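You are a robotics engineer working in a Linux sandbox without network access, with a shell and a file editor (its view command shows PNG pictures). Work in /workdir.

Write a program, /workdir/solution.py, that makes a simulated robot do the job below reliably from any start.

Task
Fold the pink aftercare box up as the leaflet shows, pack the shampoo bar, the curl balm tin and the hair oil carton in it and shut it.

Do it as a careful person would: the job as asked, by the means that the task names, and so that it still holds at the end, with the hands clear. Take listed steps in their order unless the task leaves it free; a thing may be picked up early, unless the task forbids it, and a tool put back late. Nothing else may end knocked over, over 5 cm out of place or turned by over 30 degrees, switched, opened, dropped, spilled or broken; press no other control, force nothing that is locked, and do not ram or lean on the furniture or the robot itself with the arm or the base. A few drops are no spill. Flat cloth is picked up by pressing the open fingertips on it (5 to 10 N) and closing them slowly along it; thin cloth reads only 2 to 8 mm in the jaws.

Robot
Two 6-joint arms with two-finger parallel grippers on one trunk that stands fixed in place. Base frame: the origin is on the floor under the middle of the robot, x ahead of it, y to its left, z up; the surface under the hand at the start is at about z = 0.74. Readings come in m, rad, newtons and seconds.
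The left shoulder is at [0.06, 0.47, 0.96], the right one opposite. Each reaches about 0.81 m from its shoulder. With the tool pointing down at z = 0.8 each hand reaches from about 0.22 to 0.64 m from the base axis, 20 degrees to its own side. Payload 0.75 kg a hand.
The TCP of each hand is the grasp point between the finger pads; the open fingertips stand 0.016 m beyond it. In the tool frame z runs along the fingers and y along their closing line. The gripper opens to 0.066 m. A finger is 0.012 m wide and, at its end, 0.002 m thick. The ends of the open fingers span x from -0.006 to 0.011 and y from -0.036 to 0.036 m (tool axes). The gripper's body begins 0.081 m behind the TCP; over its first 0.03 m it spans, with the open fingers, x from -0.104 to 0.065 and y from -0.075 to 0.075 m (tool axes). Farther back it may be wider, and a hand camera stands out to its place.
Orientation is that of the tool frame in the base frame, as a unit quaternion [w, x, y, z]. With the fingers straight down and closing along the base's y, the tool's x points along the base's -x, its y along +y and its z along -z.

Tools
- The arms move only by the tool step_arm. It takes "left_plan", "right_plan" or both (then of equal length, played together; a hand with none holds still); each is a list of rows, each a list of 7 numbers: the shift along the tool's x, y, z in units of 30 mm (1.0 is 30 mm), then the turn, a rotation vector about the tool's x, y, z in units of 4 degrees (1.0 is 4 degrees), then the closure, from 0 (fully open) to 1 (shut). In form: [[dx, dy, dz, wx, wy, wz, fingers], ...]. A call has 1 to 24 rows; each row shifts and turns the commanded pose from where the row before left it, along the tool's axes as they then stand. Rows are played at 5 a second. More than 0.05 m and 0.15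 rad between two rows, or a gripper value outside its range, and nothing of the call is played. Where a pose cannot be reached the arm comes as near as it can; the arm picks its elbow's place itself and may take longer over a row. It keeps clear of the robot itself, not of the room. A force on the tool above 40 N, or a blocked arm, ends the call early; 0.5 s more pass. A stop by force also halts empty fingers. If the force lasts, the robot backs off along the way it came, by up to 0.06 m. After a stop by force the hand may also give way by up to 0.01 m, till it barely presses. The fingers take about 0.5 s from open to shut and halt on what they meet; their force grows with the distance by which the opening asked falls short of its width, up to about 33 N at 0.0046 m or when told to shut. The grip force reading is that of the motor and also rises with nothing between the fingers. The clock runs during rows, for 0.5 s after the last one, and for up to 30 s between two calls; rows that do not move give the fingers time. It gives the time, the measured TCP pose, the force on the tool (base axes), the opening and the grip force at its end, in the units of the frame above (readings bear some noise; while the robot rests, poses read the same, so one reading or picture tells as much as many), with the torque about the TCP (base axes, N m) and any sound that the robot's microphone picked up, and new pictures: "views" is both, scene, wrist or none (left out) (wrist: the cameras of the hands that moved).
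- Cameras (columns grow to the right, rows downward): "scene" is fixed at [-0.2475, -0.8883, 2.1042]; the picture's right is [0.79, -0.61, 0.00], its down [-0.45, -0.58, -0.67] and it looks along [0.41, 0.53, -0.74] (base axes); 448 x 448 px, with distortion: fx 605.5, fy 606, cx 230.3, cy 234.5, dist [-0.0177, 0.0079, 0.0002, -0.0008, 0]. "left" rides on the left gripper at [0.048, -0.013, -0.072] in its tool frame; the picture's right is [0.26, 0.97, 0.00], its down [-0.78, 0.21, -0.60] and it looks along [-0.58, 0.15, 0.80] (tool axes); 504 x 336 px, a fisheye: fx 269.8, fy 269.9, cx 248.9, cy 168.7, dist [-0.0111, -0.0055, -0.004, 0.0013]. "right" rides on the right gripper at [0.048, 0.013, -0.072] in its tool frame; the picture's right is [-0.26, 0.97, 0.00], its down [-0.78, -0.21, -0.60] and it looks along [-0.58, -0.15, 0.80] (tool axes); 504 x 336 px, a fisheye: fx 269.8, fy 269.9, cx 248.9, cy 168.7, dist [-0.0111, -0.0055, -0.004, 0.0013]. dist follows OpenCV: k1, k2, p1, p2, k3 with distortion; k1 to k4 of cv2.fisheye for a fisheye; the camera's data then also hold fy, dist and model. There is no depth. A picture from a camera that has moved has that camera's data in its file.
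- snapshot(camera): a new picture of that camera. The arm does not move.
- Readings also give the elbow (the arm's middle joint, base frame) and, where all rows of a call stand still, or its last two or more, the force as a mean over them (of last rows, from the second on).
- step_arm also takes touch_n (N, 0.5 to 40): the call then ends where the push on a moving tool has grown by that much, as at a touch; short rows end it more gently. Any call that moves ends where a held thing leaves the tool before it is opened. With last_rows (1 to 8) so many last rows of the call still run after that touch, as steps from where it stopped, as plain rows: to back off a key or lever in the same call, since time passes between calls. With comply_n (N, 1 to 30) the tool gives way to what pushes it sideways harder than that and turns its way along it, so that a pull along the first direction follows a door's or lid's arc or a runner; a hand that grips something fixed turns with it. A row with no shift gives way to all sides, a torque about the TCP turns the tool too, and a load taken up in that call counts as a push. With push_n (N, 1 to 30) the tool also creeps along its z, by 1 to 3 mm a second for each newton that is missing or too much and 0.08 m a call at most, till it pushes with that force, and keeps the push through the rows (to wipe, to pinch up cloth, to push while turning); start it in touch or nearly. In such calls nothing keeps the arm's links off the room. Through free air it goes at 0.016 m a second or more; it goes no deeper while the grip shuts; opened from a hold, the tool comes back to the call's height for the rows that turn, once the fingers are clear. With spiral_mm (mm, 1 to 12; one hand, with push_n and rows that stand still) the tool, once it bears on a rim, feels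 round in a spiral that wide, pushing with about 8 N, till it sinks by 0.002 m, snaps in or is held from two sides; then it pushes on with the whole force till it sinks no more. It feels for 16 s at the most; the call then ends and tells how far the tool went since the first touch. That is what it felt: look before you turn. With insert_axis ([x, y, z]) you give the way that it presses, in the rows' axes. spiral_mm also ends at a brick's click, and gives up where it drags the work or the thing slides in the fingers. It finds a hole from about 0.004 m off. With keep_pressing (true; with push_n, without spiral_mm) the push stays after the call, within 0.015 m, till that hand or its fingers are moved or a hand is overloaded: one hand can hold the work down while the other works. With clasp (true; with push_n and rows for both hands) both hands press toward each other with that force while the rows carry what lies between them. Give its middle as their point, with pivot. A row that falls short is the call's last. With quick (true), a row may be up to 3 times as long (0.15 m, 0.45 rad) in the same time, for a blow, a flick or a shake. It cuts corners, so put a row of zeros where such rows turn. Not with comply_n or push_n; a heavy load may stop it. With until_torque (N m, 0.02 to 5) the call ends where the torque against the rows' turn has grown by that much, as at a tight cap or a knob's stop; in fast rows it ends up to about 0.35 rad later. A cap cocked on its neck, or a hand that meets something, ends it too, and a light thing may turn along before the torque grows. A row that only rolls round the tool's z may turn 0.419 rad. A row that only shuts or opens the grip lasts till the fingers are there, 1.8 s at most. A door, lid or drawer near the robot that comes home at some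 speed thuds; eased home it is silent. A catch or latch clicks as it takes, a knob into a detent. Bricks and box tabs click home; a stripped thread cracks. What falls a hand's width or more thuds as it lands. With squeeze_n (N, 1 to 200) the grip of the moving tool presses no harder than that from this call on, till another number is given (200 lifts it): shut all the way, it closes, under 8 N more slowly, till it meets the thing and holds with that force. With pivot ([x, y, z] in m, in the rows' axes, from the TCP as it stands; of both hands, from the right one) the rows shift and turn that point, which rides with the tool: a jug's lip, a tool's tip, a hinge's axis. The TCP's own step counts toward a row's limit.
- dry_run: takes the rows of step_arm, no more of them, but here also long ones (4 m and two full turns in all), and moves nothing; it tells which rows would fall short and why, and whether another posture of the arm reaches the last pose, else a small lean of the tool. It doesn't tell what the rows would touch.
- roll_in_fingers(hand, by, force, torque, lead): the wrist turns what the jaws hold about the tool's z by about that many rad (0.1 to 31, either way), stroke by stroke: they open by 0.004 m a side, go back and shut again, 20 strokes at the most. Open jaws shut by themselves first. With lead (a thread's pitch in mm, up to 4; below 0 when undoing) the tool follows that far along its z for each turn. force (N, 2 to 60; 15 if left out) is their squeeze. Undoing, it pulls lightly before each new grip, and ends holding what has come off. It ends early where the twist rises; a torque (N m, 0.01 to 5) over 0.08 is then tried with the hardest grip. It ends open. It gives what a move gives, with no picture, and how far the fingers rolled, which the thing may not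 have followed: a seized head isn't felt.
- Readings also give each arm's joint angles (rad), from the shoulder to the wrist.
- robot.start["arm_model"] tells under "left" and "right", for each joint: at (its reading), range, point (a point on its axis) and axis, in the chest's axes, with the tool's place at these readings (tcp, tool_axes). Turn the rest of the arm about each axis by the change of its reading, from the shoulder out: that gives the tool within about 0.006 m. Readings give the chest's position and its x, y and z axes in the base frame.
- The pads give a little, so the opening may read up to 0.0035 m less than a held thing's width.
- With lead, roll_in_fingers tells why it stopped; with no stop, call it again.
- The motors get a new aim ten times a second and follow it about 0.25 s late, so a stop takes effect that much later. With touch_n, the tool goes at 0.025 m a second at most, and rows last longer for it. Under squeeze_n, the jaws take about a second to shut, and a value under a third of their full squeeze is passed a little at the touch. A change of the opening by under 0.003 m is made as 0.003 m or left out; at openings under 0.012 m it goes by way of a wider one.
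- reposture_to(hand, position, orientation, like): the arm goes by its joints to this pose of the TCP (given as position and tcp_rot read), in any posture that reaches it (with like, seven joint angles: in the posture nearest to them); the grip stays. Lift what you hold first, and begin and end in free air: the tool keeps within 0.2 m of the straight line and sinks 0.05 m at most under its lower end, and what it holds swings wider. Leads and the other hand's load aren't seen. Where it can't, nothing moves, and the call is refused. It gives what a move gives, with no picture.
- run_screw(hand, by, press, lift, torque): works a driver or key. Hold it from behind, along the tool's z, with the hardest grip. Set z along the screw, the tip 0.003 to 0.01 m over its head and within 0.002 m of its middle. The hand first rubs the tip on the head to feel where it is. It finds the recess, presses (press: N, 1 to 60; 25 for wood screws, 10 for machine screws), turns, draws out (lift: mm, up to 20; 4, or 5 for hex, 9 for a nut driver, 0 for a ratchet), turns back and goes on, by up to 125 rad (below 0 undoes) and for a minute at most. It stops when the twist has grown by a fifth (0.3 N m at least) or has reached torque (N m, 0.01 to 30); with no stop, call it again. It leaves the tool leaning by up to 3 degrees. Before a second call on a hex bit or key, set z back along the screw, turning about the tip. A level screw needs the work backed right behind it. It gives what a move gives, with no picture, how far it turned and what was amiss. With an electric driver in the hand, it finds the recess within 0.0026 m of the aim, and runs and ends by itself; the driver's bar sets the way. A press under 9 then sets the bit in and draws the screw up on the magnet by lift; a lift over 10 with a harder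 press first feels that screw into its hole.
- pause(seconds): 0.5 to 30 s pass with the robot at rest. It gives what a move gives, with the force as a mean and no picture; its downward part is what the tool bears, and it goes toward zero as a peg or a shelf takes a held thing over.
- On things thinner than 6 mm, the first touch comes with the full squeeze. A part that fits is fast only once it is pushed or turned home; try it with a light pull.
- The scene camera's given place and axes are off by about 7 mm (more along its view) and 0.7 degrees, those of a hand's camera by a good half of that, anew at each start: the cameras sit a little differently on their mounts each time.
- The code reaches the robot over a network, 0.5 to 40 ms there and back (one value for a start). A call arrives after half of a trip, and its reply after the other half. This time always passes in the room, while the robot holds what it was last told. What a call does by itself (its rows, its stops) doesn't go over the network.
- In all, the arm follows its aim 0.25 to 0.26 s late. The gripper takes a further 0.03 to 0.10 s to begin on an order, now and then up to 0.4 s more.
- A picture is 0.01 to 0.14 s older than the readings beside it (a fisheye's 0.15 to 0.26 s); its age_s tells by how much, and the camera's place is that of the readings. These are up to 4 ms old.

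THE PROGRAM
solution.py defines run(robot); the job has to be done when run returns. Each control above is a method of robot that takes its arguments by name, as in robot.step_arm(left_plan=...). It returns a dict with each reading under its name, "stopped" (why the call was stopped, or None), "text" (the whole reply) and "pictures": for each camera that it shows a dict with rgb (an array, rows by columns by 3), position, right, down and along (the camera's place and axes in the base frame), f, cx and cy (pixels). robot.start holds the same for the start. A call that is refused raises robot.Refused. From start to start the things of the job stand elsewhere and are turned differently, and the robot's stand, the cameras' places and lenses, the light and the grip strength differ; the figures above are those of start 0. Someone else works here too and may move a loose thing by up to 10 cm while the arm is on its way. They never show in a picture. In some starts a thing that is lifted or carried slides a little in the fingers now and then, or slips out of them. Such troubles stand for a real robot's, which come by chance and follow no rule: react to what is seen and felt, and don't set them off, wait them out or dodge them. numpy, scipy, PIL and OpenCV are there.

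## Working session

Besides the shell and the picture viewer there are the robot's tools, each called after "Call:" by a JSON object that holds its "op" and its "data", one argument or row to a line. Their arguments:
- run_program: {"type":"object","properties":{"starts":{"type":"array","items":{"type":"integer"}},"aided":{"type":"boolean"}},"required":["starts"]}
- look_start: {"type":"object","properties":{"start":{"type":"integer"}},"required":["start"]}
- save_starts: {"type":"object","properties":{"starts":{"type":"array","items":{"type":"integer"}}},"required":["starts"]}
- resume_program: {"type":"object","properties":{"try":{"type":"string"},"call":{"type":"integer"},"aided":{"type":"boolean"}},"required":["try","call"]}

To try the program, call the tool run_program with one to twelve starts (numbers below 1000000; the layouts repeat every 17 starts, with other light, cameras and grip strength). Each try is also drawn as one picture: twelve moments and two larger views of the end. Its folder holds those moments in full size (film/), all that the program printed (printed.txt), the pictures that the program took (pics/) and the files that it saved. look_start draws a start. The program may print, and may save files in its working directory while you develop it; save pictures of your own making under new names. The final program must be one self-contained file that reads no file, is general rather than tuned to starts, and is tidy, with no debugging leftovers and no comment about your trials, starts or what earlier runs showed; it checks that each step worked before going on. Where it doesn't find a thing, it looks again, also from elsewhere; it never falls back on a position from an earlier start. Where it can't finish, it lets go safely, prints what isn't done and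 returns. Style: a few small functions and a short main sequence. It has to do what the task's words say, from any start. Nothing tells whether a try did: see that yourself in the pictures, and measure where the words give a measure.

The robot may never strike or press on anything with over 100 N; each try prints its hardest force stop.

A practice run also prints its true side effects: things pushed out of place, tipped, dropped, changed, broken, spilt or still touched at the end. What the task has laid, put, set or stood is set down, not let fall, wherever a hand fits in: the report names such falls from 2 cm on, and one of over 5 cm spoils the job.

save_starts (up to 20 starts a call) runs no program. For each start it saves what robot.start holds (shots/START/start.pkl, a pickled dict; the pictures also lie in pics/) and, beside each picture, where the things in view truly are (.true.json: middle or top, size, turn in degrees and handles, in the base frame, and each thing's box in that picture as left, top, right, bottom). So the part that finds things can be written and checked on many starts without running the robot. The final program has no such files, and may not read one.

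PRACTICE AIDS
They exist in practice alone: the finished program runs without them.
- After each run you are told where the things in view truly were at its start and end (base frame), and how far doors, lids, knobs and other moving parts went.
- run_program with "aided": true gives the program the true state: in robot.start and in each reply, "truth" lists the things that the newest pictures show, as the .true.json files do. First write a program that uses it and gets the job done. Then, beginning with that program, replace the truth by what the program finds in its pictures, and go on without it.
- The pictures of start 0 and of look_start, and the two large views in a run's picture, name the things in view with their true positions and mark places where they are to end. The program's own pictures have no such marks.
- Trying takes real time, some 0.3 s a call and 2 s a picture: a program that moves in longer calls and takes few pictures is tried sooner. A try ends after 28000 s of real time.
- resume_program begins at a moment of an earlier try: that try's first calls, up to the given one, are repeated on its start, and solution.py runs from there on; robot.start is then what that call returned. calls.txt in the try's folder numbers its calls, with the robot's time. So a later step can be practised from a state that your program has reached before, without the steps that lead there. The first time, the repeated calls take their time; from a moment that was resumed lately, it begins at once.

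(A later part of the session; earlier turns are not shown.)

```bash
cd /workdir/dev; cat p1_arm.py p2_box.py
```

```text
"""Folds the pink mailer box, packs the three goods and shuts the lid."""
from contextlib import suppress
from itertools import product

import cv2
import numpy as np
from scipy.spatial.transform import Rotation

MM = 1e-3
JOINTS = [0, 1, 3, 4, 5, 6]
OPEN = 0.066
ELBOW_MIN = 0.55
TABLE = 0.74
TIP = np.array([3.4, 0.0, 15.65]) * MM
DOWN = np.diag([-1.0, 1.0, -1.0])


def rotv(v):
    return cv2.Rodrigues(np.asarray(v, float))[0]


def logr(R):
    return Rotation.from_matrix(R).as_rotvec()


def rx(deg):
    return rotv([np.radians(deg), 0, 0])


def ry(deg):
    return rotv([0, np.radians(deg), 0])


def rz(deg):
    return rotv([0, 0, np.radians(deg)])


def frame(R, p):
    T = np.eye(4)
    T[:3, :3], T[:3, 3] = R, p
    return T


def motion(numbers):
    return frame(rotv(numbers[3:6]), numbers[:3])


def apply(T, points):
    return np.asarray(points) @ T[:3, :3].T + T[:3, 3]


def blend(A, B, s):
    R = A[:3, :3] @ rotv(s * logr(A[:3, :3].T @ B[:3, :3]))
    return frame(R, (1 - s) * A[:3, 3] + s * B[:3, 3])


def gap(A, B):
    return np.linalg.norm(A[:3, 3] - B[:3, 3]), np.linalg.norm(logr(A[:3, :3].T @ B[:3, :3]))


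class Mishap(Exception):
    """A step did not go as planned."""


class OutOfReach(Mishap):
    """An arm was asked for a pose that it cannot take."""


class Arm:
    """One arm: its kinematics, its calibration and what its motors were last told."""

    STIFFNESS = np.array([62, 290, 220, 40, 85, 12])
    SAG = np.array([0, 23, 20, 45, 45, 0]) * 1e-3
    DRAG = np.array([2, 2, 2, 2, 2, 0]) * 1e-3
    LOAD_DRAG = np.array([0, 12, 11, 30, 30, 0]) * 1e-3

    def __init__(self, robot, name):
        self.robot, self.name = robot, name
        model = robot.start["arm_model"][name]
        chest = np.array(robot.start["chest position"])
        self.at = np.array(model["at"])[JOINTS]
        self.range = np.array(model["range"])[JOINTS]
        self.points = np.array(model["point"])[JOINTS] + chest
        axes = np.array(model["axis"])[JOINTS]
        self.axes = axes / np.linalg.norm(axes, axis=1, keepdims=True)
        self.home = frame(Rotation.from_matrix(np.array(model["tool_axes"]).T).as_matrix(), model["tcp"] + chest)
        reach = self.points[4] - self.points[0]
        self.heading = np.arctan2(reach[1], reach[0])
        self.correct(np.zeros(15))
        self.clicks = 0
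        self.read(robot.start)
        picture = robot.start["pictures"][name]
        axes = Rotation.from_matrix(np.c_[picture["right"], picture["down"], picture["along"]]).as_matrix()
        self.mount = np.linalg.inv(self.chain(self.q)[0]) @ frame(axes, picture["position"])
        self.width, self.carrying = min(self.opening, OPEN), False
        self.forget()

    def correct(self, errors):
        """Set the errors of the six joints' readings, of the arm's foot and of the camera's mount."""
        self.errors, self.offset, self.shift = errors, errors[:6], errors[6:9]

    def forget(self):
        self.aim, self.told = self.q.copy(), self.q.copy()
        self.bias, self.way, self.push = np.zeros(6), np.zeros(6), np.zeros(3)

    def chain(self, q):
        T, points, axes = np.eye(4), [], []
        for point, axis, angle in zip(self.points, self.axes, q - self.at):
            points.append(apply(T, point))
            axes.append(T[:3, :3] @ axis)
            R = rotv(axis * angle)
            T = T @ frame(R, point - R @ point)
        return T @ self.home, np.array(points), np.array(axes)

    def tip(self, q=None):
        """True pose of the point midway between the fingertips."""
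        T = self.chain((self.q if q is None else q) + self.offset)[0]
        return frame(T[:3, :3], apply(T, TIP) + self.shift)

    def camera(self, q):
        return self.tip(q) @ frame(np.eye(3), -TIP) @ self.mount @ motion(self.errors[9:])

    def solve(self, tip, q):
        """Joint readings near q that put the fingertips at a true pose, and by how much they miss it."""
        goal = apply(tip, -TIP) - self.shift
        for _ in range(60):
            now, points, axes = self.chain(q + self.offset)
            miss = np.r_[goal - now[:3, 3], 0.2 * logr(tip[:3, :3] @ now[:3, :3].T)]
            if np.abs(miss).max() < 2e-5:
                break
            J = np.r_[np.cross(axes, now[:3, 3] - points).T, 0.2 * axes.T]
            step = J.T @ np.linalg.solve(J @ J.T + 2e-5 * np.eye(6), miss)
            q = q + step * min(1, 0.3 / np.abs(step).max())
            q = np.clip(q, self.range[:, 0] + 0.05, self.range[:, 1] - 0.05)
            q[2] = max(q[2], ELBOW_MIN)
        return q, np.linalg.norm(miss)

    def read(self, reply):
        q = np.array(reply[self.name + "_joint angles"])[JOINTS]
        tcp, points, axes = self.chain(q)
        J = np.cross(axes, tcp[:3, 3] - points).T
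        miss = reply[self.name + "_position"] - tcp[:3, 3]
        self.q = q + J.T @ np.linalg.solve(J @ J.T + 0.02 * np.eye(3), miss)
        self.force = np.array(reply[self.name + "_ft_force"])
        self.opening = reply[self.name + "_width"]
        self.clicks += str(reply.get("heard")).count("click")
        self.reply = reply

    def lead(self, q, push):
        """Motor aim that holds the joints at q against sag and friction while the fingertips push."""
        tcp, points, axes = self.chain(q)
        masses = ((points[2], 2, 0.5), (points[4], 4, 0.5), (apply(tcp, [0, 0, -0.1]), 6, 1.0))
        load = sum(m * (np.arange(6) < n) * np.cross(axes, points - p)[:, 2] for p, n, m in masses)
        self.way = np.clip(self.way + (q - self.aim) / 3e-3, -1, 1)
        if push[2] < 0:
            self.way[1:3] = 1, 0
        self.aim = q
        effort = np.cross(axes, apply(tcp, TIP) - points) @ push / self.STIFFNESS
        return q + self.way * (self.DRAG + self.LOAD_DRAG * np.abs(load)) - self.SAG * load + self.bias + effort

    def row(self, told, width):
        step = np.linalg.inv(self.chain(self.told)[0]) @ self.chain(told)[0]
        self.told, self.width = told, width
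        row = (*step[:3, 3] / 0.03, *np.degrees(logr(step[:3, :3])) / 4, np.clip(1 - width / OPEN, 0, 1))
        return [float(v) for v in row]

    def play(self, orders, **options):
        """Send (motor aim, opening) orders. Card that slides off a fingertip is no reason to stop."""
        while orders:
            rows, done = [], []
            for i, (told, width) in enumerate(orders):
                length, turn = gap(self.chain(self.told)[0], self.chain(told)[0])
                n = int(max(length / 0.045, turn / 0.135)) + 1
                if len(rows) + n > 24:
                    break
                rows += [self.row(q, width) for q in np.linspace(self.told, told, n + 1)[1:]]
                done += [i] * (n - 1) + [i + 1]
            self.read(self.robot.step_arm(**{self.name + "_plan": rows}, **options))
            stop = self.reply["stopped"]
            if stop and "left the tool" in stop and not self.carrying:
                self.told = self.q.copy()
                orders = orders[max(done[int(stop.split()[3]) - 1] - 1, 0):]
            elif stop:
                self.forget()
                self.width = min(self.opening, OPEN)
                raise Mishap(stop)
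            else:
                orders = orders[done[-1]:]

    def route(self, goals, step, slack=0.004):
        """Joint angles and jaw openings, row by row, through (tip pose, opening) goals."""
        route, q, width = [], self.aim, self.width
        for goal, new_width in goals:
            start = self.tip(q)
            length, turn = gap(start, goal)
            n = int(max(length / step, turn / min(5 * step, 0.12))) + 1
            for s in np.arange(1, n + 1) / n:
                q, miss = self.solve(blend(start, goal, s), q)
                route.append((q, width + s * (new_width - width)))
            if miss > slack:
                raise OutOfReach("the %s hand does not reach" % self.name)
            width = new_width
        return route

    def follow(self, route, push=(0, 0, 0), wait=0, **options):
        before, self.push, orders = self.push, np.array(push, float), []
        for i, (q, width) in enumerate(route):
            s = min(1, (i + 1) / min(3, len(route)))
            orders.append((self.lead(q, before + s * (self.push - before)), width))
        self.play(orders + orders[-1:] * wait, **options)

    def go(self, goals, step=0.02, **options):
        self.follow(self.route(goals, step), **options)

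    def grip(self, width, squeeze=200, wait=4):
        self.follow([(self.aim, width)], self.push, wait, squeeze_n=squeeze)

    def trim(self, most=0.012, share=0.8):
        """Take the miss of the last move into account in the next ones."""
        self.bias = np.clip(self.bias + share * (self.aim - self.q), -most, most)

    def press(self, newtons):
        """Push down where the fingertips stand, correcting by the force that is felt."""
        push = np.array([0.0, 0.0, -newtons])
        for _ in range(3):
            self.follow([(self.aim, self.width)], push, wait=3)
            if abs(self.force[2] - newtons) < 3:
                break
            push[2] = np.clip(push[2] + 0.8 * (self.force[2] - newtons), -newtons - 10, -1)

    def posture(self, tips, spare=0.0):
        """Joint angles, elbow up and wrist unflipped, for a run of tip poses; None where it is out of reach."""
        away = tips[0][:2, 3] - self.points[0][:2]
        waist = self.at[0] + self.axes[0][2] * (np.arctan2(away[1], away[0]) - self.heading)
        for roll in (0.0, 2.0, -2.0):
            q, run = np.array([waist, 0.4, 1.5, 0.0, 1.2, roll]), []
            for tip in tips:
                q, miss = self.solve(tip, q)
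                if miss > MM or q[4] < 0.1 or abs(q[5]) > self.range[5, 1] - 0.05 - spare:
                    break
                run.append(q)
            else:
                return np.array(run)
        return None

    def travel(self, tip, width, clear, **options):
        """Go through free air, at least at height clear, to a tip pose."""
        lifted = [T.copy() for T in (self.tip(self.aim), tip)]
        for T in lifted:
            T[2, 3] = max(T[2, 3], clear)
        run = self.posture([lifted[1], tip])
        if run is None:
            raise OutOfReach("the %s hand does not reach" % self.name)
        if self.tip()[2, 3] < clear - 0.01:
            self.follow(self.route([(lifted[0], self.width)], 0.035, slack=0.1))
        self.swing(run[0])
        self.go([(tip, width)], 0.03, squeeze_n=200, **options)

    def swing(self, q):
        """Go by the joints to a posture; the motors' aim is then known anew."""
        self.forget()
        self.told = self.lead(q, self.push)
        T = self.chain(self.told)[0]
        x, y, z, w = Rotation.from_matrix(T[:3, :3]).as_quat()
        self.read(self.robot.reposture_to(hand=self.name, position=T[:3, 3].tolist(), orientation=[w, x, y, z],
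                                          like=np.insert(self.told, 2, 0).tolist()))


def together(*moves):
    """Move both hands at once; each move is an arm and its (tip pose, opening) goals, one to a row."""
    plans = {arm.name + "_plan": [arm.row(arm.lead(q, arm.push), width) for q, width in arm.route(goals, 1)]
             for arm, goals in moves}
    reply = moves[0][0].robot.step_arm(**plans)
    for arm, _ in moves:
        arm.read(reply)
        if reply["stopped"]:
            arm.forget()
    if reply["stopped"]:
        raise Mishap(reply["stopped"])


CARD = 3.0
HINGES = {  # panel: parent, a point of its crease on the flat blank (mm), the direction in which it runs out
    "right side": ("base", (81.5, 0), 0),
    "left side": ("base", (-81.5, 0), 180),
    "right front ear": ("right side", (81.5, -73.2), -90),
    "right back ear": ("right side", (81.5, 73.2), 90),
    "left front ear": ("left side", (-81.5, -73.2), -90),
    "left back ear": ("left side", (-81.5, 73.2), 90),
    "front wall": ("base", (0, -76.5), -90),
    "wall top": ("front wall", (0, -125.7), -90),
    "inner wall": ("wall top", (0, -132.6), -90),
    "back wall": ("base", (0, 76.5), 90),
    "lid": ("back wall", (0, 125.7), 90),
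    "right lid wing": ("lid", (77, 197), 0),
    "left lid wing": ("lid", (-77, 197), 180),
    "lid flap": ("lid", (0, 268.6), 90),
}
OUTLINES = [  # convex pieces of the blank (mm); those that the table leaves out are their mirror images
    ("base", [(81.5, -76.5), (81.5, 76.5)]),
    ("front wall", [(82.7, -125.7), (82.7, -76.5)]),
    ("wall top", [(79.5, -132.6), (79.5, -125.7)]),
    ("inner wall", [(76, -179.1), (78.7, -132.6)]),
    ("back wall", [(81.8, 76.5), (81.8, 125.7)]),
    ("lid", [(77, 125.7), (77, 268.6)]),
    ("lid flap", [(72.8, 268.6), (61, 309.5)]),
    ("inner wall", [(28, -179.1), (29, -182.2), (60, -182.2), (61, -179.1)]),
    ("right side", [(81.5, -73.2), (130.8, -73.2), (130.8, 73.2), (81.5, 73.2)]),
    ("right front ear", [(84.5, -73.2), (84.5, -133), (118, -133.7), (127.6, -115), (128.8, -73.2)]),
    ("right back ear", [(84.5, 73.2), (128.8, 73.2), (128.9, 110), (119.6, 129), (84.5, 130.2)]),
    ("right lid wing", [(77, 131.1), (91.7, 136.4), (104.7, 151.2), (118.4, 176), (118.4, 246.5), (77, 262.5)]),
]


class Box:
    """Where the blank lies and how far each crease is folded (degrees)."""

    def __init__(self, x, y, yaw):
        self.x, self.y, self.yaw = x, y, yaw
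        self.fold = dict.fromkeys(HINGES, 0.0)

    def panel(self, name, fold=None):
        """Takes points of the flat blank (m, z up from its underside) to where this panel has them."""
        if name == "base":
            return frame(rz(self.yaw), [self.x, self.y, TABLE])
        parent, point, heading = HINGES[name]
        point = np.array([*point, CARD / 2]) * MM
        R = rz(heading) @ ry(-{**self.fold, **(fold or {})}[name]) @ rz(-heading)
        return self.panel(parent, fold) @ frame(R, point - R @ point)

    def crease(self, name, fold=None):
        """Frame on a crease: x runs out along the unfolded panel, y along the crease, z to the inside."""
        parent, point, heading = HINGES[name]
        return self.panel(parent, fold) @ frame(rz(heading), np.array([*point, CARD / 2]) * MM)
```

```bash
cd /workdir/dev; cat p3_see.py
```

```text
FOCAL = 270


def unit(v):
    return v / np.linalg.norm(v, axis=-1, keepdims=True)


def grid(centre, half, step, z=TABLE):
    """Square of points on a level plane, rows along y and columns along x."""
    ticks = np.arange(-half, half + step / 2, step)
    return np.stack([*np.meshgrid(centre[0] + ticks, centre[1] + ticks), np.full((len(ticks),) * 2, z)], -1)


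class Shape:
    """Convex plates of one thickness: their bounding planes and points along their edges."""

    def __init__(self, outlines, thickness):
        self.planes = np.tile([0.0, 0, 0, -1], (len(outlines), 2 + max(map(len, outlines)), 1))
        self.planes[:, :2] = (0, 0, -1, 0), (0, 0, 1, -thickness)
        self.thickness, marks, beside = thickness, [], []
        for i, outline in enumerate(outlines):
            for j, (a, b) in enumerate(zip(outline, np.roll(outline, -1, 0))):
                length, (c, s) = np.linalg.norm(b - a), unit(b - a)
                self.planes[i, 2 + j] = s, -c, 0, c * a[1] - s * a[0]
                marks += [(i, *(a + t * (b - a)), 0, c, s, 0) for t in np.linspace(0, 1, 2 + int(length / 0.004))[1:-1]]
                beside.append((i, 2 + j, [*(a + b) / 2 + np.array([s, -c]) * 3e-4, thickness / 2, 1]))
        self.piece, self.points, self.tangents = np.array(marks)[:, 0].astype(int), *np.split(np.array(marks)[:, 1:], 2, 1)
        self.cut = np.zeros(self.planes.shape[:2], bool)
        for i, j, point in beside:
            self.cut[i, j] = (self.planes @ point).max(1).min() > 0

    def cast(self, poses, rays):
        """The plate that each ray from the camera meets first, and whether it meets a face of it."""
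        planes = self.planes @ np.linalg.inv(poses)
        rate = (rays @ planes[..., :3].reshape(-1, 3).T).reshape(len(rays), *planes.shape[:2]) + 1e-12
        t = -planes[..., 3] / rate
        enter = np.where(rate < 0, t, 0)
        depth = enter.max(2)
        depth[depth >= np.where(rate > 0, t, np.inf).min(2)] = np.inf
        piece, n = depth.argmin(1), np.arange(len(rays))
        met = np.isfinite(depth[n, piece])
        return np.where(met, piece, -1), met & ~self.cut[piece, enter[n, piece].argmax(1)]

    def contour(self, poses, chosen=slice(None)):
        """Edge points at which the camera sees a face end: plate, point on it, ray and outward normal."""
        piece = self.piece[chosen]
        R, origin = poses[piece, :3, :3], poses[piece, :3, 3]
        above = (R[:, :, 2] * origin).sum(1) < 0
        points = self.points[chosen] + np.outer(above, [0, 0, self.thickness])
        rays = unit(np.einsum("nij,nj->ni", R, points) + origin)
        normals = unit(np.cross(rays, np.einsum("nij,nj->ni", R, self.tangents[chosen]))) * np.where(above, 1, -1)[:, None]
        met, face = self.cast(poses, np.r_[rays - normals * 1.5 / FOCAL, rays + normals * 1.5 / FOCAL])
        n = len(piece)
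        seen = (met[:n] == piece) & face[:n] & ~face[n:]
        return piece[seen], points[seen], rays[seen], normals[seen]


def blank_pieces():
    for name, corners in OUTLINES:
        right = np.array(corners) * MM
        left = right[::-1] * [-1, 1]
        yield from [(name, np.r_[right, left])] if len(right) == 2 else [(name, right), (name.replace("right", "left"), left)]


PIECES = [name for name, _ in blank_pieces()]
BLANK = Shape([outline for _, outline in blank_pieces()], CARD * MM)


class View:
    """A wrist camera's picture; pink runs from 0 on the table to 1 on the card, known is 0 where the robot shows."""

    def __init__(self, arm, centre):
        picture = arm.reply["pictures"][arm.name]
        self.arm, self.q, self.opening = arm, arm.q, arm.opening
        self.rgb, self.dist = picture["rgb"].astype(np.float32), picture["dist"]
        self.focal = 1.005 * np.array([picture["f"], picture["fy"]])
        self.middle = np.array([picture["cx"] + 0.4, picture["cy"] + {"left": 1.25, "right": 2.2}[arm.name]])
        colours = self.sample(self.rgb, apply(self.eye(), grid(centre, 0.22, 0.01))).reshape(-1, 3)
        colours = colours[colours[:, 0] > 0]
        red, bright = colours[:, 0], np.percentile(colours[:, 0], 95)
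        self.table = np.median(colours[(red > 0.38 * bright) & (red < 0.8 * bright) & (red - colours[:, 1] < 20)], 0)
        tint = np.float32([3, -2, 0])
        self.pink = (self.rgb - self.table) @ tint / np.percentile((colours - self.table) @ tint, 92)
        chroma = (self.rgb[..., 0] - self.rgb[..., 1] * self.table[0] / self.table[1]) / (0.1 * self.rgb[..., 0] + 25)
        self.pink = np.maximum(self.pink, chroma)
        dark = ((self.rgb.max(2) < 0.62 * self.table.max()) & (chroma < 0.6)).astype(np.uint8)
        dark = cv2.morphologyEx(dark, cv2.MORPH_OPEN, np.ones((7, 7)))
        self.known = 1 - cv2.dilate(dark, np.ones((9, 9)), borderValue=1).astype(np.float32)

    def eye(self):
        """Takes points of the base frame to the camera's."""
        return np.linalg.inv(self.arm.camera(self.q))

    def pixels(self, rays):
        radius = np.hypot(rays[..., 0], rays[..., 1]) + 1e-12
        angle = np.arctan2(radius, rays[..., 2])
        bent = angle * np.polyval([*self.dist[::-1], 1], np.minimum(angle, 1.3) ** 2)
        return rays[..., :2] * (bent / radius)[..., None] * self.focal + self.middle

    def sample(self, image, rays):
        return cv2.remap(image, self.pixels(rays).astype(np.float32), None, cv2.INTER_LINEAR)

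    def trace(self, rays, normals, reach):
        """Where the pink ends near each ray, in pixels along its normal, and how sharply."""
        steps = np.arange(-reach - 3, reach + 3.1, 0.5)
        pink = self.sample(self.pink, rays[:, None] + steps[:, None] * normals[:, None] / FOCAL)
        drop = (pink[:, 3:-9] - pink[:, 9:-3]) * (pink[:, 3:-9] > 0.55)
        best = (drop * (1 - 0.3 * (steps[6:-6] / reach) ** 2)).argmax(1)
        rows, near = np.arange(len(rays))[:, None], best[:, None] + np.arange(1, 12)
        slope = np.maximum(pink[rows, near - 1] - pink[rows, near + 1], 1e-6) ** 2
        return (slope * steps[near]).sum(1) / slope.sum(1), drop[rows[:, 0], best]


def placed(box, fold=None):
    return np.array([box.panel(name, fold) for name in PIECES])


def pair(view, poses, reach):
    """Pair the blank's edge points with edges in a picture; gives the function that tells the misses in pixels."""
    piece, points, rays, normals = BLANK.contour(poses)
    if len(piece):
        offset, drop = view.trace(rays, normals, reach)
        found = rays + offset[:, None] * normals / FOCAL
        good = (drop > 0.15) & (view.sample(view.known, found[:, None])[:, 0] > 0.9)
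        piece, points, normals = piece[good], points[good], (normals - offset[:, None] * rays / FOCAL)[good]
    return lambda T: FOCAL * (unit(np.einsum("nij,nj->ni", T[piece, :3, :3], points) + T[piece, :3, 3]) * normals).sum(1)


def adjust(x, prior, spread, misses, scale, rounds=2):
    """Robust least squares: numbers near their prior that make the misses small."""
    for _ in range(rounds):
        f = misses(x)
        J = np.array([(misses(x + step) - f) * 1e3 for step in np.diag(spread) * 1e-3])
        weighed = J / (scale ** 2 + f ** 2) / 8
        x = x - spread * np.linalg.solve(weighed @ J.T + np.eye(len(x)), weighed @ f + (x - prior) / spread)
    misses(x)
    return x


def locate(views, box, reach, turn):
    """Shift and turn the box till its silhouette covers the pink in the pictures."""
    step, best = 0.005, (-np.inf,)
    points = grid((box.x, box.y), 0.36, step)
    masks = [BLANK.cast(view.eye() @ placed(box), apply(view.eye(), points).reshape(-1, 3))[0] >= 0 for view in views]
    masks = [mask.reshape(points.shape[:2]).astype(np.float32) for mask in masks]
    rims = [mask - cv2.GaussianBlur(mask, (0, 0), 4) for mask in masks]
    for yaw in np.arange(-turn, turn + 1, 4):
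        around = apply(frame(rz(yaw), [box.x, box.y, TABLE]), grid((0, 0), 0.36 + reach, step, 0))
        score = sum(cv2.matchTemplate(view.sample((view.pink.clip(0, 1) - 0.5) * view.known, apply(view.eye(), around)),
                                      rim, cv2.TM_CCORR) for view, rim in zip(views, rims))
        row, column = np.unravel_index(score.argmax(), score.shape)
        best = max(best, (score.max(), *around[row + len(points) // 2, column + len(points) // 2, :2], box.yaw + yaw))
    box.x, box.y, box.yaw = best[1:]


FINGER = np.array([[(-2.48, 0.44, 13), (-14.07, 3.51, -20)], [(8, 0.1, 15.65), (1, 0.1, 15.65)],
                   [(15.6, 17.25, -20), (8.88, 2.94, 13)]]) * MM


def pair_fingers(view, reach):
    """Like pair, for the edges of the camera's own fingers where they stand against the pink."""
    lines = FINGER + [0, view.opening / 2, 0]
    lines = np.r_[lines, lines * [1, -1, 1]]
    points = np.concatenate([np.linspace(a, b, 12)[1:-1] for a, b in lines])

    def seen(points):
        return unit(apply(np.linalg.inv(view.arm.mount @ motion(view.arm.errors[9:])), points))

    rays = seen(points)
    normals = unit(np.cross(*seen(np.repeat(lines, 10, 0).swapaxes(0, 1))))
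    offset, drop = view.trace(rays, normals, reach)
    good = drop > 0.6
    normals = (normals - offset[:, None] * rays / FOCAL)[good]
    return lambda: FOCAL * (seen(points[good]) * normals).sum(1)


def pair_roughly(view, box):
    """Find the flat blank in one picture, however far the camera is from where it is read to be."""
    locate([view], box, 0.15, 48)
    poses, x = view.eye() @ placed(box), np.zeros(6)
    for reach in (20, 12, 6, 3):
        misses = pair(view, motion(x) @ poses, reach)
        x = adjust(x, 0 * x, np.repeat([0.03, 0.08], 3), lambda x: misses(motion(x) @ poses), reach / 5)
    close = np.abs(misses(motion(x) @ poses)) < 1
    return misses if close.sum() > 80 and close.mean() > 0.8 else None


def calibrate(arm, box, pairs, box_spread):
    """Find the arm's errors from pictures of the flat blank, each paired with its edges."""
    spread = np.r_[np.repeat([0.04, 0.005, 0.004, 0.005], [6, 3, 3, 3]), box_spread * np.array([1, 1, 200])]
    prior = np.r_[np.zeros(15), box.x, box.y, box.yaw]

    def misses(x):
        arm.correct(x[:15])
        box.x, box.y, box.yaw = x[15:]
        poses = placed(box)
        return np.concatenate([blank(view.eye() @ poses) for view, blank in pairs] + [finger() for finger in fingers])

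    x = np.r_[arm.errors, prior[15:]]
    for reach in (20, 12, 6, 3, 2):
        fingers = [pair_fingers(view, reach) for view, _ in pairs]
        x = adjust(x, prior, spread, misses, reach / 4)
    return np.median(np.abs(misses(x)))


def agreement(views, box, names, fold=None):
    """How far the pictures bear out the edges of some panels: a score, and the most that it could be."""
    poses, chosen, total = placed(box, fold), np.isin(PIECES, names)[BLANK.piece], np.zeros(2)
    for view in views:
        _, _, rays, normals = BLANK.contour(view.eye() @ poses, chosen)
        if len(rays):
            offset, drop = view.trace(rays, normals, 2)
            known = view.sample(view.known, rays[:, None])[:, 0]
            total += known @ (np.clip(drop / 0.35, 0, 1) * np.exp(-offset ** 2 / 4)), known.sum()
    return total


def scan(views, box, name):
    """Try all angles of one crease."""
    family = [name]
    for child, (parent, _, _) in HINGES.items():
        family += [child] * (parent in family)

    def merit(angle):
        score, most = agreement(views, box, family, {name: angle})
        return score - 0.35 * most - 0.03 * abs(angle - box.fold[name])

    step = 1 if name in ("back wall", "lid") else 2
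    box.fold[name] = max(np.arange(-40 if "ear" in name else -4, 130, step), key=merit)


def refine(views, box, names, reaches):
    x = prior = np.array([box.x, box.y, box.yaw] + [box.fold[name] for name in names], float)

    def misses(x):
        box.x, box.y, box.yaw = x[:3]
        box.fold.update(zip(names, x[3:]))
        poses = placed(box)
        return np.concatenate([blank(eye @ poses) for eye, blank in pairs])

    for reach in reaches:
        pairs = [(view.eye(), pair(view, view.eye() @ placed(box), reach)) for view in views]
        x = adjust(x, prior, np.r_[0.01, 0.01, 3, [3] * len(names)], misses, reach / 4)


def fit_box(views, box, names):
    """Measure the box's place and all its folds; those named may be far from what is expected."""
    locate(views, box, 0.13, 20)
    refine(views, box, [], (10, 5, 3))
    for name in list(names) * min(len(names), 2):
        scan(views, box, name)
    for name in HINGES:
        score, most = agreement(views, box, [name])
        if score < 0.55 * most - 3:
            scan(views, box, name)
    refine(views, box, [name for name in HINGES if box.fold[name] or name in names], (4, 3, 2))
    box.fold.update({name: 0.0 for name, angle in box.fold.items() if angle < 4 and "ear" not in name})
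    score, most = agreement(views, box, PIECES)
    return score / max(most, 100)


GOODS = {  # length and width (mm), colour axis (None: bare metal), place in the box (mm) and turn
    "shampoo bar": ((62, 48), (-1, 0.5, 0.5), (-27, -24), 90),
    "curl balm tin": ((50, 50), None, (-22, 40), 0),
    "hair oil carton": ((88, 28), (0.3, 0.3, -0.6), (41, 2), 90),
}
THICK = 0.02
TRAY = TABLE + 0.004


def find_block(view, size, tint, points):
    """Middle and turn of the coloured patch that has the size of a block."""
    colour = view.sample(view.rgb, apply(view.eye(), points)) - view.table
    mask = (colour @ tint > 18) & (colour[..., 1] > colour[..., 0] - 40)
    mask = cv2.morphologyEx(mask.astype(np.uint8), cv2.MORPH_CLOSE, np.ones((3, 3)))
    for blob in sorted(cv2.findContours(mask, cv2.RETR_EXTERNAL, cv2.CHAIN_APPROX_NONE)[0], key=len, reverse=True):
        rim = points[blob[:, 0, 1], blob[:, 0, 0], :2].astype(np.float32)
        middle, sides, turn = cv2.minAreaRect(rim)
        away = np.array([*middle, TRAY]) - view.arm.camera(view.q)[:3, 3]
        sides = (sides - np.abs(rz(-turn) @ away / away[2])[:2] * THICK) / MM
        if np.abs(np.sort(sides)[::-1] - size).max() < 9:
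            return np.array([*middle, turn if sides[0] > sides[1] else turn + 90])
    return None


def find_disc(view, radius, points):
    """Middle of the best circle of edges with a radius in steps of the grid."""
    colour = cv2.GaussianBlur(view.sample(view.rgb, apply(view.eye(), points)), (0, 0), 1)
    gy, gx = np.gradient(colour.mean(2))
    inside = cv2.blur(colour, (radius, radius)) / view.table
    plain = (np.ptp(inside, axis=2) < 0.17 * inside.max(2)) & (inside.min(2) > 0.85)
    edges = (gx + 1j * gy) ** 2 / (gx ** 2 + gy ** 2 + 5)
    y, x = np.mgrid[-radius - 4:radius + 5, -radius - 4:radius + 5]
    ring, bearing = np.exp(-(np.hypot(x, y) - radius) ** 2 / 3), np.arctan2(y, x)
    scores = []
    for middle in np.arange(6) * np.pi / 3:
        arc = ring * (np.cos(bearing - middle) > 0.8)
        arc = arc / arc.sum() * np.exp(2j * bearing)
        scores.append(cv2.filter2D(edges.real, -1, arc.real) + cv2.filter2D(edges.imag, -1, arc.imag))
    score = np.sort(scores, 0)[:4].mean(0) * plain
    row, column = np.unravel_index(score.argmax(), score.shape)
    log_score(score, row, column)
    return np.array([*points[row, column, :2], 0]) if score.max() > 0.3 else None


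def find_good(view, name, centre, half):
    """Place and turn of one of the goods near a point, or None."""
    size, tint = GOODS[name][:2]
    if tint is None:
        return find_disc(view, size[0] // 2, grid(centre, half, MM, TRAY + THICK))
    return find_block(view, size, tint, grid(centre, half, MM, TRAY + THICK / 2))
```

```bash
cd /workdir/dev; sed -n 1,420p p4_job.py
```

```text
def pointing(heading, tilt, roll=0):
    """Tool axes for fingers that lean by tilt so as to point along heading (degrees)."""
    return rz(heading) @ ry(-tilt) @ rz(roll) @ DOWN


def across(F, u, w, tilt, width=0.0, v=0.0, flip=1):
    """Tip pose for jaws that close across the crease F and lean inward by tilt, the inner tip at u, v, w (mm)."""
    R = ry(-tilt)
    return F @ frame(R @ rz(-90 * flip) @ DOWN, (np.array([u, v, w]) + R @ [width / 2, 0, 0]) * MM)


def behind(F, point, width, v, flip):
    """Goal for jaws that lean away from the crease F, the outer tip at a point (u, w in mm)."""
    return across(F, point[0] - 0.743 * width, point[1] + 0.669 * width, -42, width, v, flip), width * MM


def wall_point(angle, along, off=0.0):
    """Place (u, w in mm) of a point at a distance along a panel that stands at an angle, off its middle plane."""
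    a = np.radians(angle)
    return np.array([along * np.cos(a) + off * np.sin(a), along * np.sin(a) - off * np.cos(a)])


def raised(T, height):
    return frame(np.eye(3), [0, 0, height]) @ T


def backed(T, distance):
    return T @ frame(np.eye(3), [0, 0, -distance])


class Job:
    """The two arms, the box as last seen, and the moves that all steps share."""

    def __init__(self, robot):
        self.left, self.right = Arm(robot, "left"), Arm(robot, "right")
        self.box = Box(*self.left.tip()[:2, 3], 0)
        self.focus, self.first_y, self.spots = 0, None, {}

    def on_box(self, point, R=DOWN):
        return self.box.panel("base") @ frame(R, np.array(point, float) * MM)

    def latched(self):
        return self.left.clicks + self.right.clicks > 0

    def travel(self, arm, tip, width, **options):
        poses = placed(self.box)[BLANK.piece]
        top = ((poses[:, 2, :3] * BLANK.points).sum(1) + poses[:, 2, 3]).max()
        arm.travel(tip, width, max(TABLE + 0.09, top + 0.035), **options)

    def hover(self, arm, tip, width):
        """Go to a pose near the box and see that the box is still where it was."""
        self.travel(arm, tip, width, wait=2, views="wrist")
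        log_glance(View(arm, (self.box.x, self.box.y)))

    def alight(self, arm, tip, width, heights=(22, 8)):
        """Come straight down on a pose, trimming the arm's error on the way."""
        self.hover(arm, raised(tip, 60 * MM), width)
        for height in heights:
            arm.go([(raised(tip, height * MM), width)], 0.015)
            arm.trim()
        arm.go([(tip, width)], 0.004)

    def close_in(self, arm, tip, width):
        """Come to a pose along the fingers, trimming the arm's error on the way."""
        self.hover(arm, backed(tip, 0.075), width)
        arm.go([(backed(tip, 0.035), width)], 0.015)
        arm.trim()
        arm.go([(tip, width)], 0.008)

    def hold_down(self, arm, point, R, newtons):
        self.alight(arm, self.on_box(point, R), 0, heights=(10,))
        arm.press(newtons)
        log("holds", arm)

    def park(self, arm):
        if arm is self.left:
            self.travel(arm, self.on_box((-20, 270, 240), pointing(-90, 0)), OPEN)
        else:
            self.travel(arm, frame(DOWN, [0.36, -0.4, TABLE + 0.22]), OPEN)

    def picture(self, arm, target, heading, tilt, roll, distance):
        """Picture a point from a distance, just clear of the fingertips; tilt further where the reach asks for it."""
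        for more in (0, 10, 20, 30):
            R = pointing(heading, tilt + more, roll)
            tip = frame(R, target - R @ (distance * unit(np.array([-0.4, 0, 1])) + [0.045, 0, -0.088]))
            with suppress(OutOfReach):
                self.travel(arm, tip, OPEN, wait=2, views="wrist")
                return View(arm, target)
        raise OutOfReach("the %s hand's camera does not get there" % arm.name)

    def look(self, *creases):
        """Picture the box from two sides and measure it anew; look again from farther off if that fails."""
        for distance, names in ((0.31, creases), (0.38, HINGES), (0.26, HINGES)):
            target = self.on_box((-10, self.focus, 30))[:3, 3]
            target[:2] = np.clip(target[:2], (0.35, -0.02), (0.46, 0.45))
            views = [self.picture(self.left, target, heading, 0, 0, distance) for heading in (0, -90)]
            if fit_box(views, self.box, names) > 0.5:
                return
        raise Mishap("the box is not to be made out")

    def release(self):
        """Open both hands a little and draw them out of whatever they touch."""
        for arm in (self.left, self.right):
            here, width = arm.tip(), min(OPEN, arm.opening + 0.012)
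            if here[2, 3] < TABLE + 0.18:
                with suppress(Mishap):
                    arm.go([(here, width)], wait=3, squeeze_n=200)
                    arm.go([(backed(here, 0.01), width), (backed(here, 0.07), width)], 0.012)
            arm.carrying = False
        self.park(self.right)

    def attempt(self, what, done, act, creases=(), tries=3):
        """Act and look till a step is done."""
        for _ in range(tries):
            if done():
                return
            try:
                act()
            except Mishap as trouble:
                print(what, "-", trouble)
                self.release()
            self.look(*creases)
        if not done():
            raise Mishap(what)

    def fold(self, name, least, act, also=(), tries=3):
        self.attempt("folding the " + name, lambda: self.box.fold[name] >= least, lambda: act(self, name), (name, *also), tries)


TOURS = {  # point along the blank (mm), heading, tilt, roll, distance
    "left": ((120, 0, 20, -90, 0.34), (0, -90, 20, 180, 0.24), (0, -90, 40, 90, 0.34), (120, -90, 40, 180, 0.24),
             (120, 90, 20, -90, 0.24), (120, 180, 20, 90, 0.24)),
    "right": ((-70, 90, 20, -90, 0.34), (-70, 90, 40, 180, 0.24), (0, 90, 40, 0, 0.34), (-70, 90, 40, 0, 0.34),
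              (0, 90, 40, 90, 0.34), (-70, 45, 20, 90, 0.34)),
}


def find_blank(job):
    for y in (job.box.y + 0.05, 0.25, -0.05):
        job.box = Box(0.42, y, 0)
        if pair_roughly(job.picture(job.left, np.array([0.4, y, TABLE]), 0, 0, 0, 0.4), job.box):
            return
    raise Mishap("finding the blank")


def learn_errors(job, arm):
    """Picture the flat blank from all round to learn where the arm's fingertips and camera truly are."""
    for _ in range(3):
        pairs = []
        for along, *viewpoint in TOURS[arm.name]:
            with suppress(Mishap):
                view = job.picture(arm, job.on_box((-20, along, 0))[:3, 3], *viewpoint)
                misses = pair_roughly(view, Box(job.box.x, job.box.y, job.box.yaw))
                pairs += [(view, misses)] * bool(misses)
        if len(pairs) >= 4 and calibrate(arm, job.box, pairs, 0.05 if arm is job.left else 1e-4) < 0.8:
            return
        arm.correct(np.zeros(15))
        if arm is job.left:
            find_blank(job)
        else:
            job.park(arm)
            job.look()
            job.park(job.left)
    raise Mishap("measuring the %s arm against the blank" % arm.name)


def drag(job, x, y):
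    """Press both fingertips on the base and slide the box to a place, square to the robot."""
    along = np.clip(0.08 - job.box.y, 0.02, 0.2)
    arm, start = job.left, job.on_box((0, along / MM, CARD), pointing(-90, 0))
    end = frame(pointing(-90, 0), [x, y + along, start[2, 3]])
    job.alight(arm, start, 0.05, heights=(10,))
    arm.press(10)
    goal = end.copy()
    for _ in range(3):
        arm.go([(goal, 0.05)], 0.012, push=arm.push)
        miss = (end - arm.tip())[:2, 3]
        log("slid", arm)
        if np.linalg.norm(miss) < 3 * MM:
            break
        goal[:2, 3] += miss
    arm.go([(raised(blend(goal, end, 0.7), 0.001), 0.05)], push=arm.push / 2)
    arm.go([(raised(end, 0.006), 0.05), (raised(end, 0.07), 0.05)], 0.02)
    job.box.x, job.box.y, job.box.yaw = x, y, 0


def bring(job, x, y, within=0.014):
    box = job.box
    job.attempt("sliding the box into reach", lambda: max(abs(box.x - x), abs(box.y - y)) < within and abs(box.yaw) < 6,
                lambda: drag(job, x, y), tries=4)


def centre(job, within=0.014):
    """Bring the blank where both hands reach it, no nearer to the tray than it lay."""
    bring(job, 0.388, max(0.17, job.first_y), within)


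def get_ready(job):
    job.park(job.right)
    find_blank(job)
    learn_errors(job, job.left)
    job.first_y = job.box.y
    centre(job)
    job.park(job.left)
    learn_errors(job, job.right)
    job.park(job.right)


class Lever:
    """One fingertip stands inside a crease and holds the blank while the other works the flap (mm, degrees)."""

    def __init__(self, job, F, length, angle, flip, v=0, farthest=33):
        self.job, self.arm, self.F, self.length, self.v, self.flip = job, job.left, F, length, v, flip
        self.rise = length * np.sin(np.radians(angle))
        self.inside = min(59 - length * np.cos(np.radians(angle)) - CARD / 2 * self.rise / length, farthest)
        self.lean = -1.8 if angle < 12 else 1

    def __enter__(self):
        self.job.alight(self.arm, self.pose(self.lean, 66), OPEN)
        return self

    def __exit__(self, *_):
        self.upright(2)
        self.arm.go([(self.pose(2, 66, 6), OPEN), (self.pose(2, 66, 60), OPEN)], 0.015)
        log("off", self.arm)

    def pose(self, lean, opening, lift=0.0):
        return across(self.F, -self.inside, CARD / 2 + lift, lean, opening, self.v, self.flip)

    def span(self, lean):
        """Jaw opening at which the flap's edge stays where the outer finger caught it."""
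        t = np.radians(lean)
        return np.sqrt(max(self.length ** 2 - (self.rise + self.inside * np.sin(t)) ** 2, 0)) + self.inside * np.cos(t)

    def catch(self, press, squeeze):
        self.arm.press(press)
        self.arm.grip((self.span(0) - 7) * MM, squeeze, wait=6)
        log("caught", self.arm, 1)

    def rock(self, lean, **options):
        slack = self.arm.opening / MM - self.span(self.lean)
        leans = np.linspace(self.lean, lean, 2 + int(abs(lean - self.lean) / 3.5))[1:]
        goals = [(self.pose(a, self.span(a) + slack), (self.span(a) + slack - 5) * MM) for a in leans]
        self.lean = lean
        self.arm.go(goals, 0.024, push=self.arm.push, **options)
        log("rock %d" % lean, self.arm, 1)

    def jaws(self, lean, opening, step=0.012, **options):
        self.lean = lean
        self.arm.go([(self.pose(lean, opening), opening * MM)], step, **{"push": self.arm.push, **options})
        log("jaws %d %d" % (lean, opening), self.arm, 1)

    def upright(self, lean):
        self.jaws(self.lean, min(66, self.arm.opening / MM + 4), push=(0, 0, -8), squeeze_n=200)
        self.arm.go([(self.pose(0.6 * self.lean, 58), 58 * MM), (self.pose(lean, 66), OPEN)], 0.01, push=self.arm.push)
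        self.lean = lean

    def close(self):
        """Close the jaws step by step; tells whether they came all the way."""
        while self.arm.opening > 11 * MM:
            opening = max(self.arm.opening / MM - 10, 6)
            self.jaws(42, opening, 0.002, squeeze_n=10)
            if self.arm.opening / MM > opening + 4:
                return self.arm.opening < 25 * MM
        return True

    def lift(self, first=14):
        """Catch a low flap by its edge and rock it up: a little at first, so that the second catch is sure."""
        if self.rise < 5:
            self.catch(23, 15)
            self.rock(first)
            self.rock(2)
            self.jaws(-1.5, min(66, self.arm.opening / MM + 6), 0.003, squeeze_n=200)
        if self.rise < 0.33 * self.length:
            self.catch(19, 9)
            self.rock(16)
            self.rock(32)
            self.rock(44, squeeze_n=8)
            self.upright(0)
            self.rise = 0.42 * self.length

    def fold(self):
        for _ in range(2):
            if self.rise < 0.75 * self.length:
                self.catch(19, 9)
                for lean in (16, 30, 42):
                    self.rock(lean)
            else:
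                self.arm.press(19)
                self.jaws(20, 54, squeeze_n=10)
                self.jaws(42, 34)
            if self.close():
                return
            self.upright(0)
            self.rise = 0.62 * self.length

    def flatten(self, lean, openings):
        """Push a standing flap nearly flat and hold it there, so that it springs back only to about square."""
        self.arm.press(17)
        self.jaws(lean / 2, 64, squeeze_n=15)
        self.jaws(lean, 55)
        for opening in openings:
            self.jaws(lean, opening, 0.003)
        self.arm.follow([(self.arm.aim, self.arm.width)], self.arm.push, wait=8)
        log("flat", self.arm)


def raise_side(job, name):
    angle = job.box.fold[name]
    centre(job, 0.014 if angle < 12 else 0.04)
    with Lever(job, job.box.crease(name), 49.3, angle, 1 if "right" in name else -1) as lever:
        lever.lift()
        lever.fold()
    job.box.fold[name] = min(angle + 45, 76)


def set_side(job, name):
    centre(job, 0.04)
    with Lever(job, job.box.crease(name), 49.3, job.box.fold[name], 1 if "right" in name else -1, farthest=46) as lever:
        lever.flatten(34, (26, 19, 0.3 * lever.inside))
    job.box.fold[name] = 85


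def fold_sides(job):
    for side in ("right", "left"):
        ears = side + " front ear", side + " back ear"
        job.fold(side + " side", 66, raise_side, tries=6)
        job.fold(side + " side", 81.5, set_side, ears, tries=4)


def pinch_ear(job, name):
    """Take an ear from above and turn it far past square, while the right hand holds the blank down."""
    arm, side, first = job.left, HINGES[name][0], job.box.fold[name]
    right = side == "right side"
    if not job.right.push.any():
        centre(job)
        job.hold_down(job.right, (-60 if right else 60, -168, 6), pointing(62, 32), 8)
    up, F = 1 if right == ("back" in name) else -1, job.box.crease(name, {side: 88})
    slant, peak = {"left front ear": (28, 165), "right front ear": (10, 165)}.get(name, (0, 170))

    def pose(angle, height=35):
        R = ry(-angle) @ rx(90 * up) @ ry(-slant * np.clip((140 - angle) / 70, 0, 1)) @ rz(180 * right) @ DOWN
        return F @ frame(R, ry(-angle) @ [46 * MM, -up * height * MM, 0])

    job.alight(arm, pose(first), 40 * MM, heights=(30,))
    arm.grip(0, 15, wait=6)
    log("pinched", arm)
    arm.go([(pose(a), 0) for a in np.linspace(first, peak, 10)[1:]], 0.024, wait=8)
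    log("turned", arm)
    arm.go([(pose(a), 0) for a in (148, 130, 112, 94)], 0.024)
    arm.go([(pose(92), 0.016), (pose(92, 40), 0.02), (pose(92, 80), 0.03)], 0.015, squeeze_n=200)
    job.box.fold[name] = 88


def let_go(arm, height=0.08):
    here = arm.tip(arm.aim)
    arm.go([(raised(here, 0.006), arm.width), (raised(here, height), arm.width)], 0.03)


def fold_ears(job):
    for side in ("right", "left"):
        job.fold(side + " front ear", 78, pinch_ear, tries=4)
        job.fold(side + " back ear", 86.5, pinch_ear, tries=4)
        let_go(job.right)
        job.park(job.right)


FRONT = "front wall", "wall top", "inner wall"


def lift_front(job):
    centre(job, 0.02)
    F = job.box.crease("wall top", {"front wall": 0}) @ frame(np.eye(3), [3.45 * MM, 0, 0])
    with Lever(job, F, 50, job.box.fold["wall top"] + job.box.fold["inner wall"], -1) as lever:
        lever.lift(24)
    job.box.fold.update({"wall top": 9, "inner wall": 4})


def anchor_base(job):
    job.hold_down(job.left, (0, 46, 4), pointing(-90, 36, 90), 14)


def raise_front(job, name):
    """Slide a right fingertip under the lifted edge and sweep the front wall up, as far as the arm reaches."""
    centre(job, 0.025)
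    arm, F = job.right, job.box.crease(name)
    path = [behind(F, point, 50, -25, -1) for point in ((93, 1), (87, 27), (73, 49), (54, 67), (31, 80), (-8, 79), (-22, 71), (-28, 62))]
    anchor_base(job)
    job.alight(arm, *behind(F, (114, 1.5), 50, -25, -1))
    with suppress(OutOfReach):
        for goal in path:
            arm.go([goal], 0.008, push=-F[:3, 0])
            log("raise", arm, 1)
    arm.go([behind(F, point, 50, -25, -1) for point in ((40, 78), (75, 65), (130, 100))], 0.02)
    job.box.fold.update({"front wall": 44, "wall top": 17, "inner wall": 7})
    job.park(arm)
    let_go(job.left)


CURL = (  # inner fingertip (u, w), tilt, opening, push (u, w)
    ((20, 86), -22, 54, (-1, 0)), ((-14, 89), -22, 56, (-2, -1)), ((-25, 81), -20, 58, (-1, -3)),
    ((-32, 72), -15, 58, (0, -4)), ((-35, 62), -12, 56, (1, -4)), ((-35, 52), -9, 52, (1, -4)),
    ((-34, 42), -6, 46, (1, -4)), ((-33, 31), -3, 41, (1, -3)), ((-31, 21), 0, 37, (1, -2)),
    ((-28, 12), 0, 33, (0, -1)), ((-25, 5), 0, 29, (0, -1)))


def press_ridge(job):
    """Press on the top of the rolled wall till its tabs click into the base."""
    arm = job.left

    def over(y, z):
        return job.on_box((60, y, z), pointing(-130, 35, 90)), 0

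    let_go(arm, 0.085)
    arm.go([over(0, 90), over(-70.5, 80)], 0.025)
    for z, step in ((64, 0.01), (55, 0.004)):
        arm.trim()
        arm.go([over(-70.5, z)], step)
```

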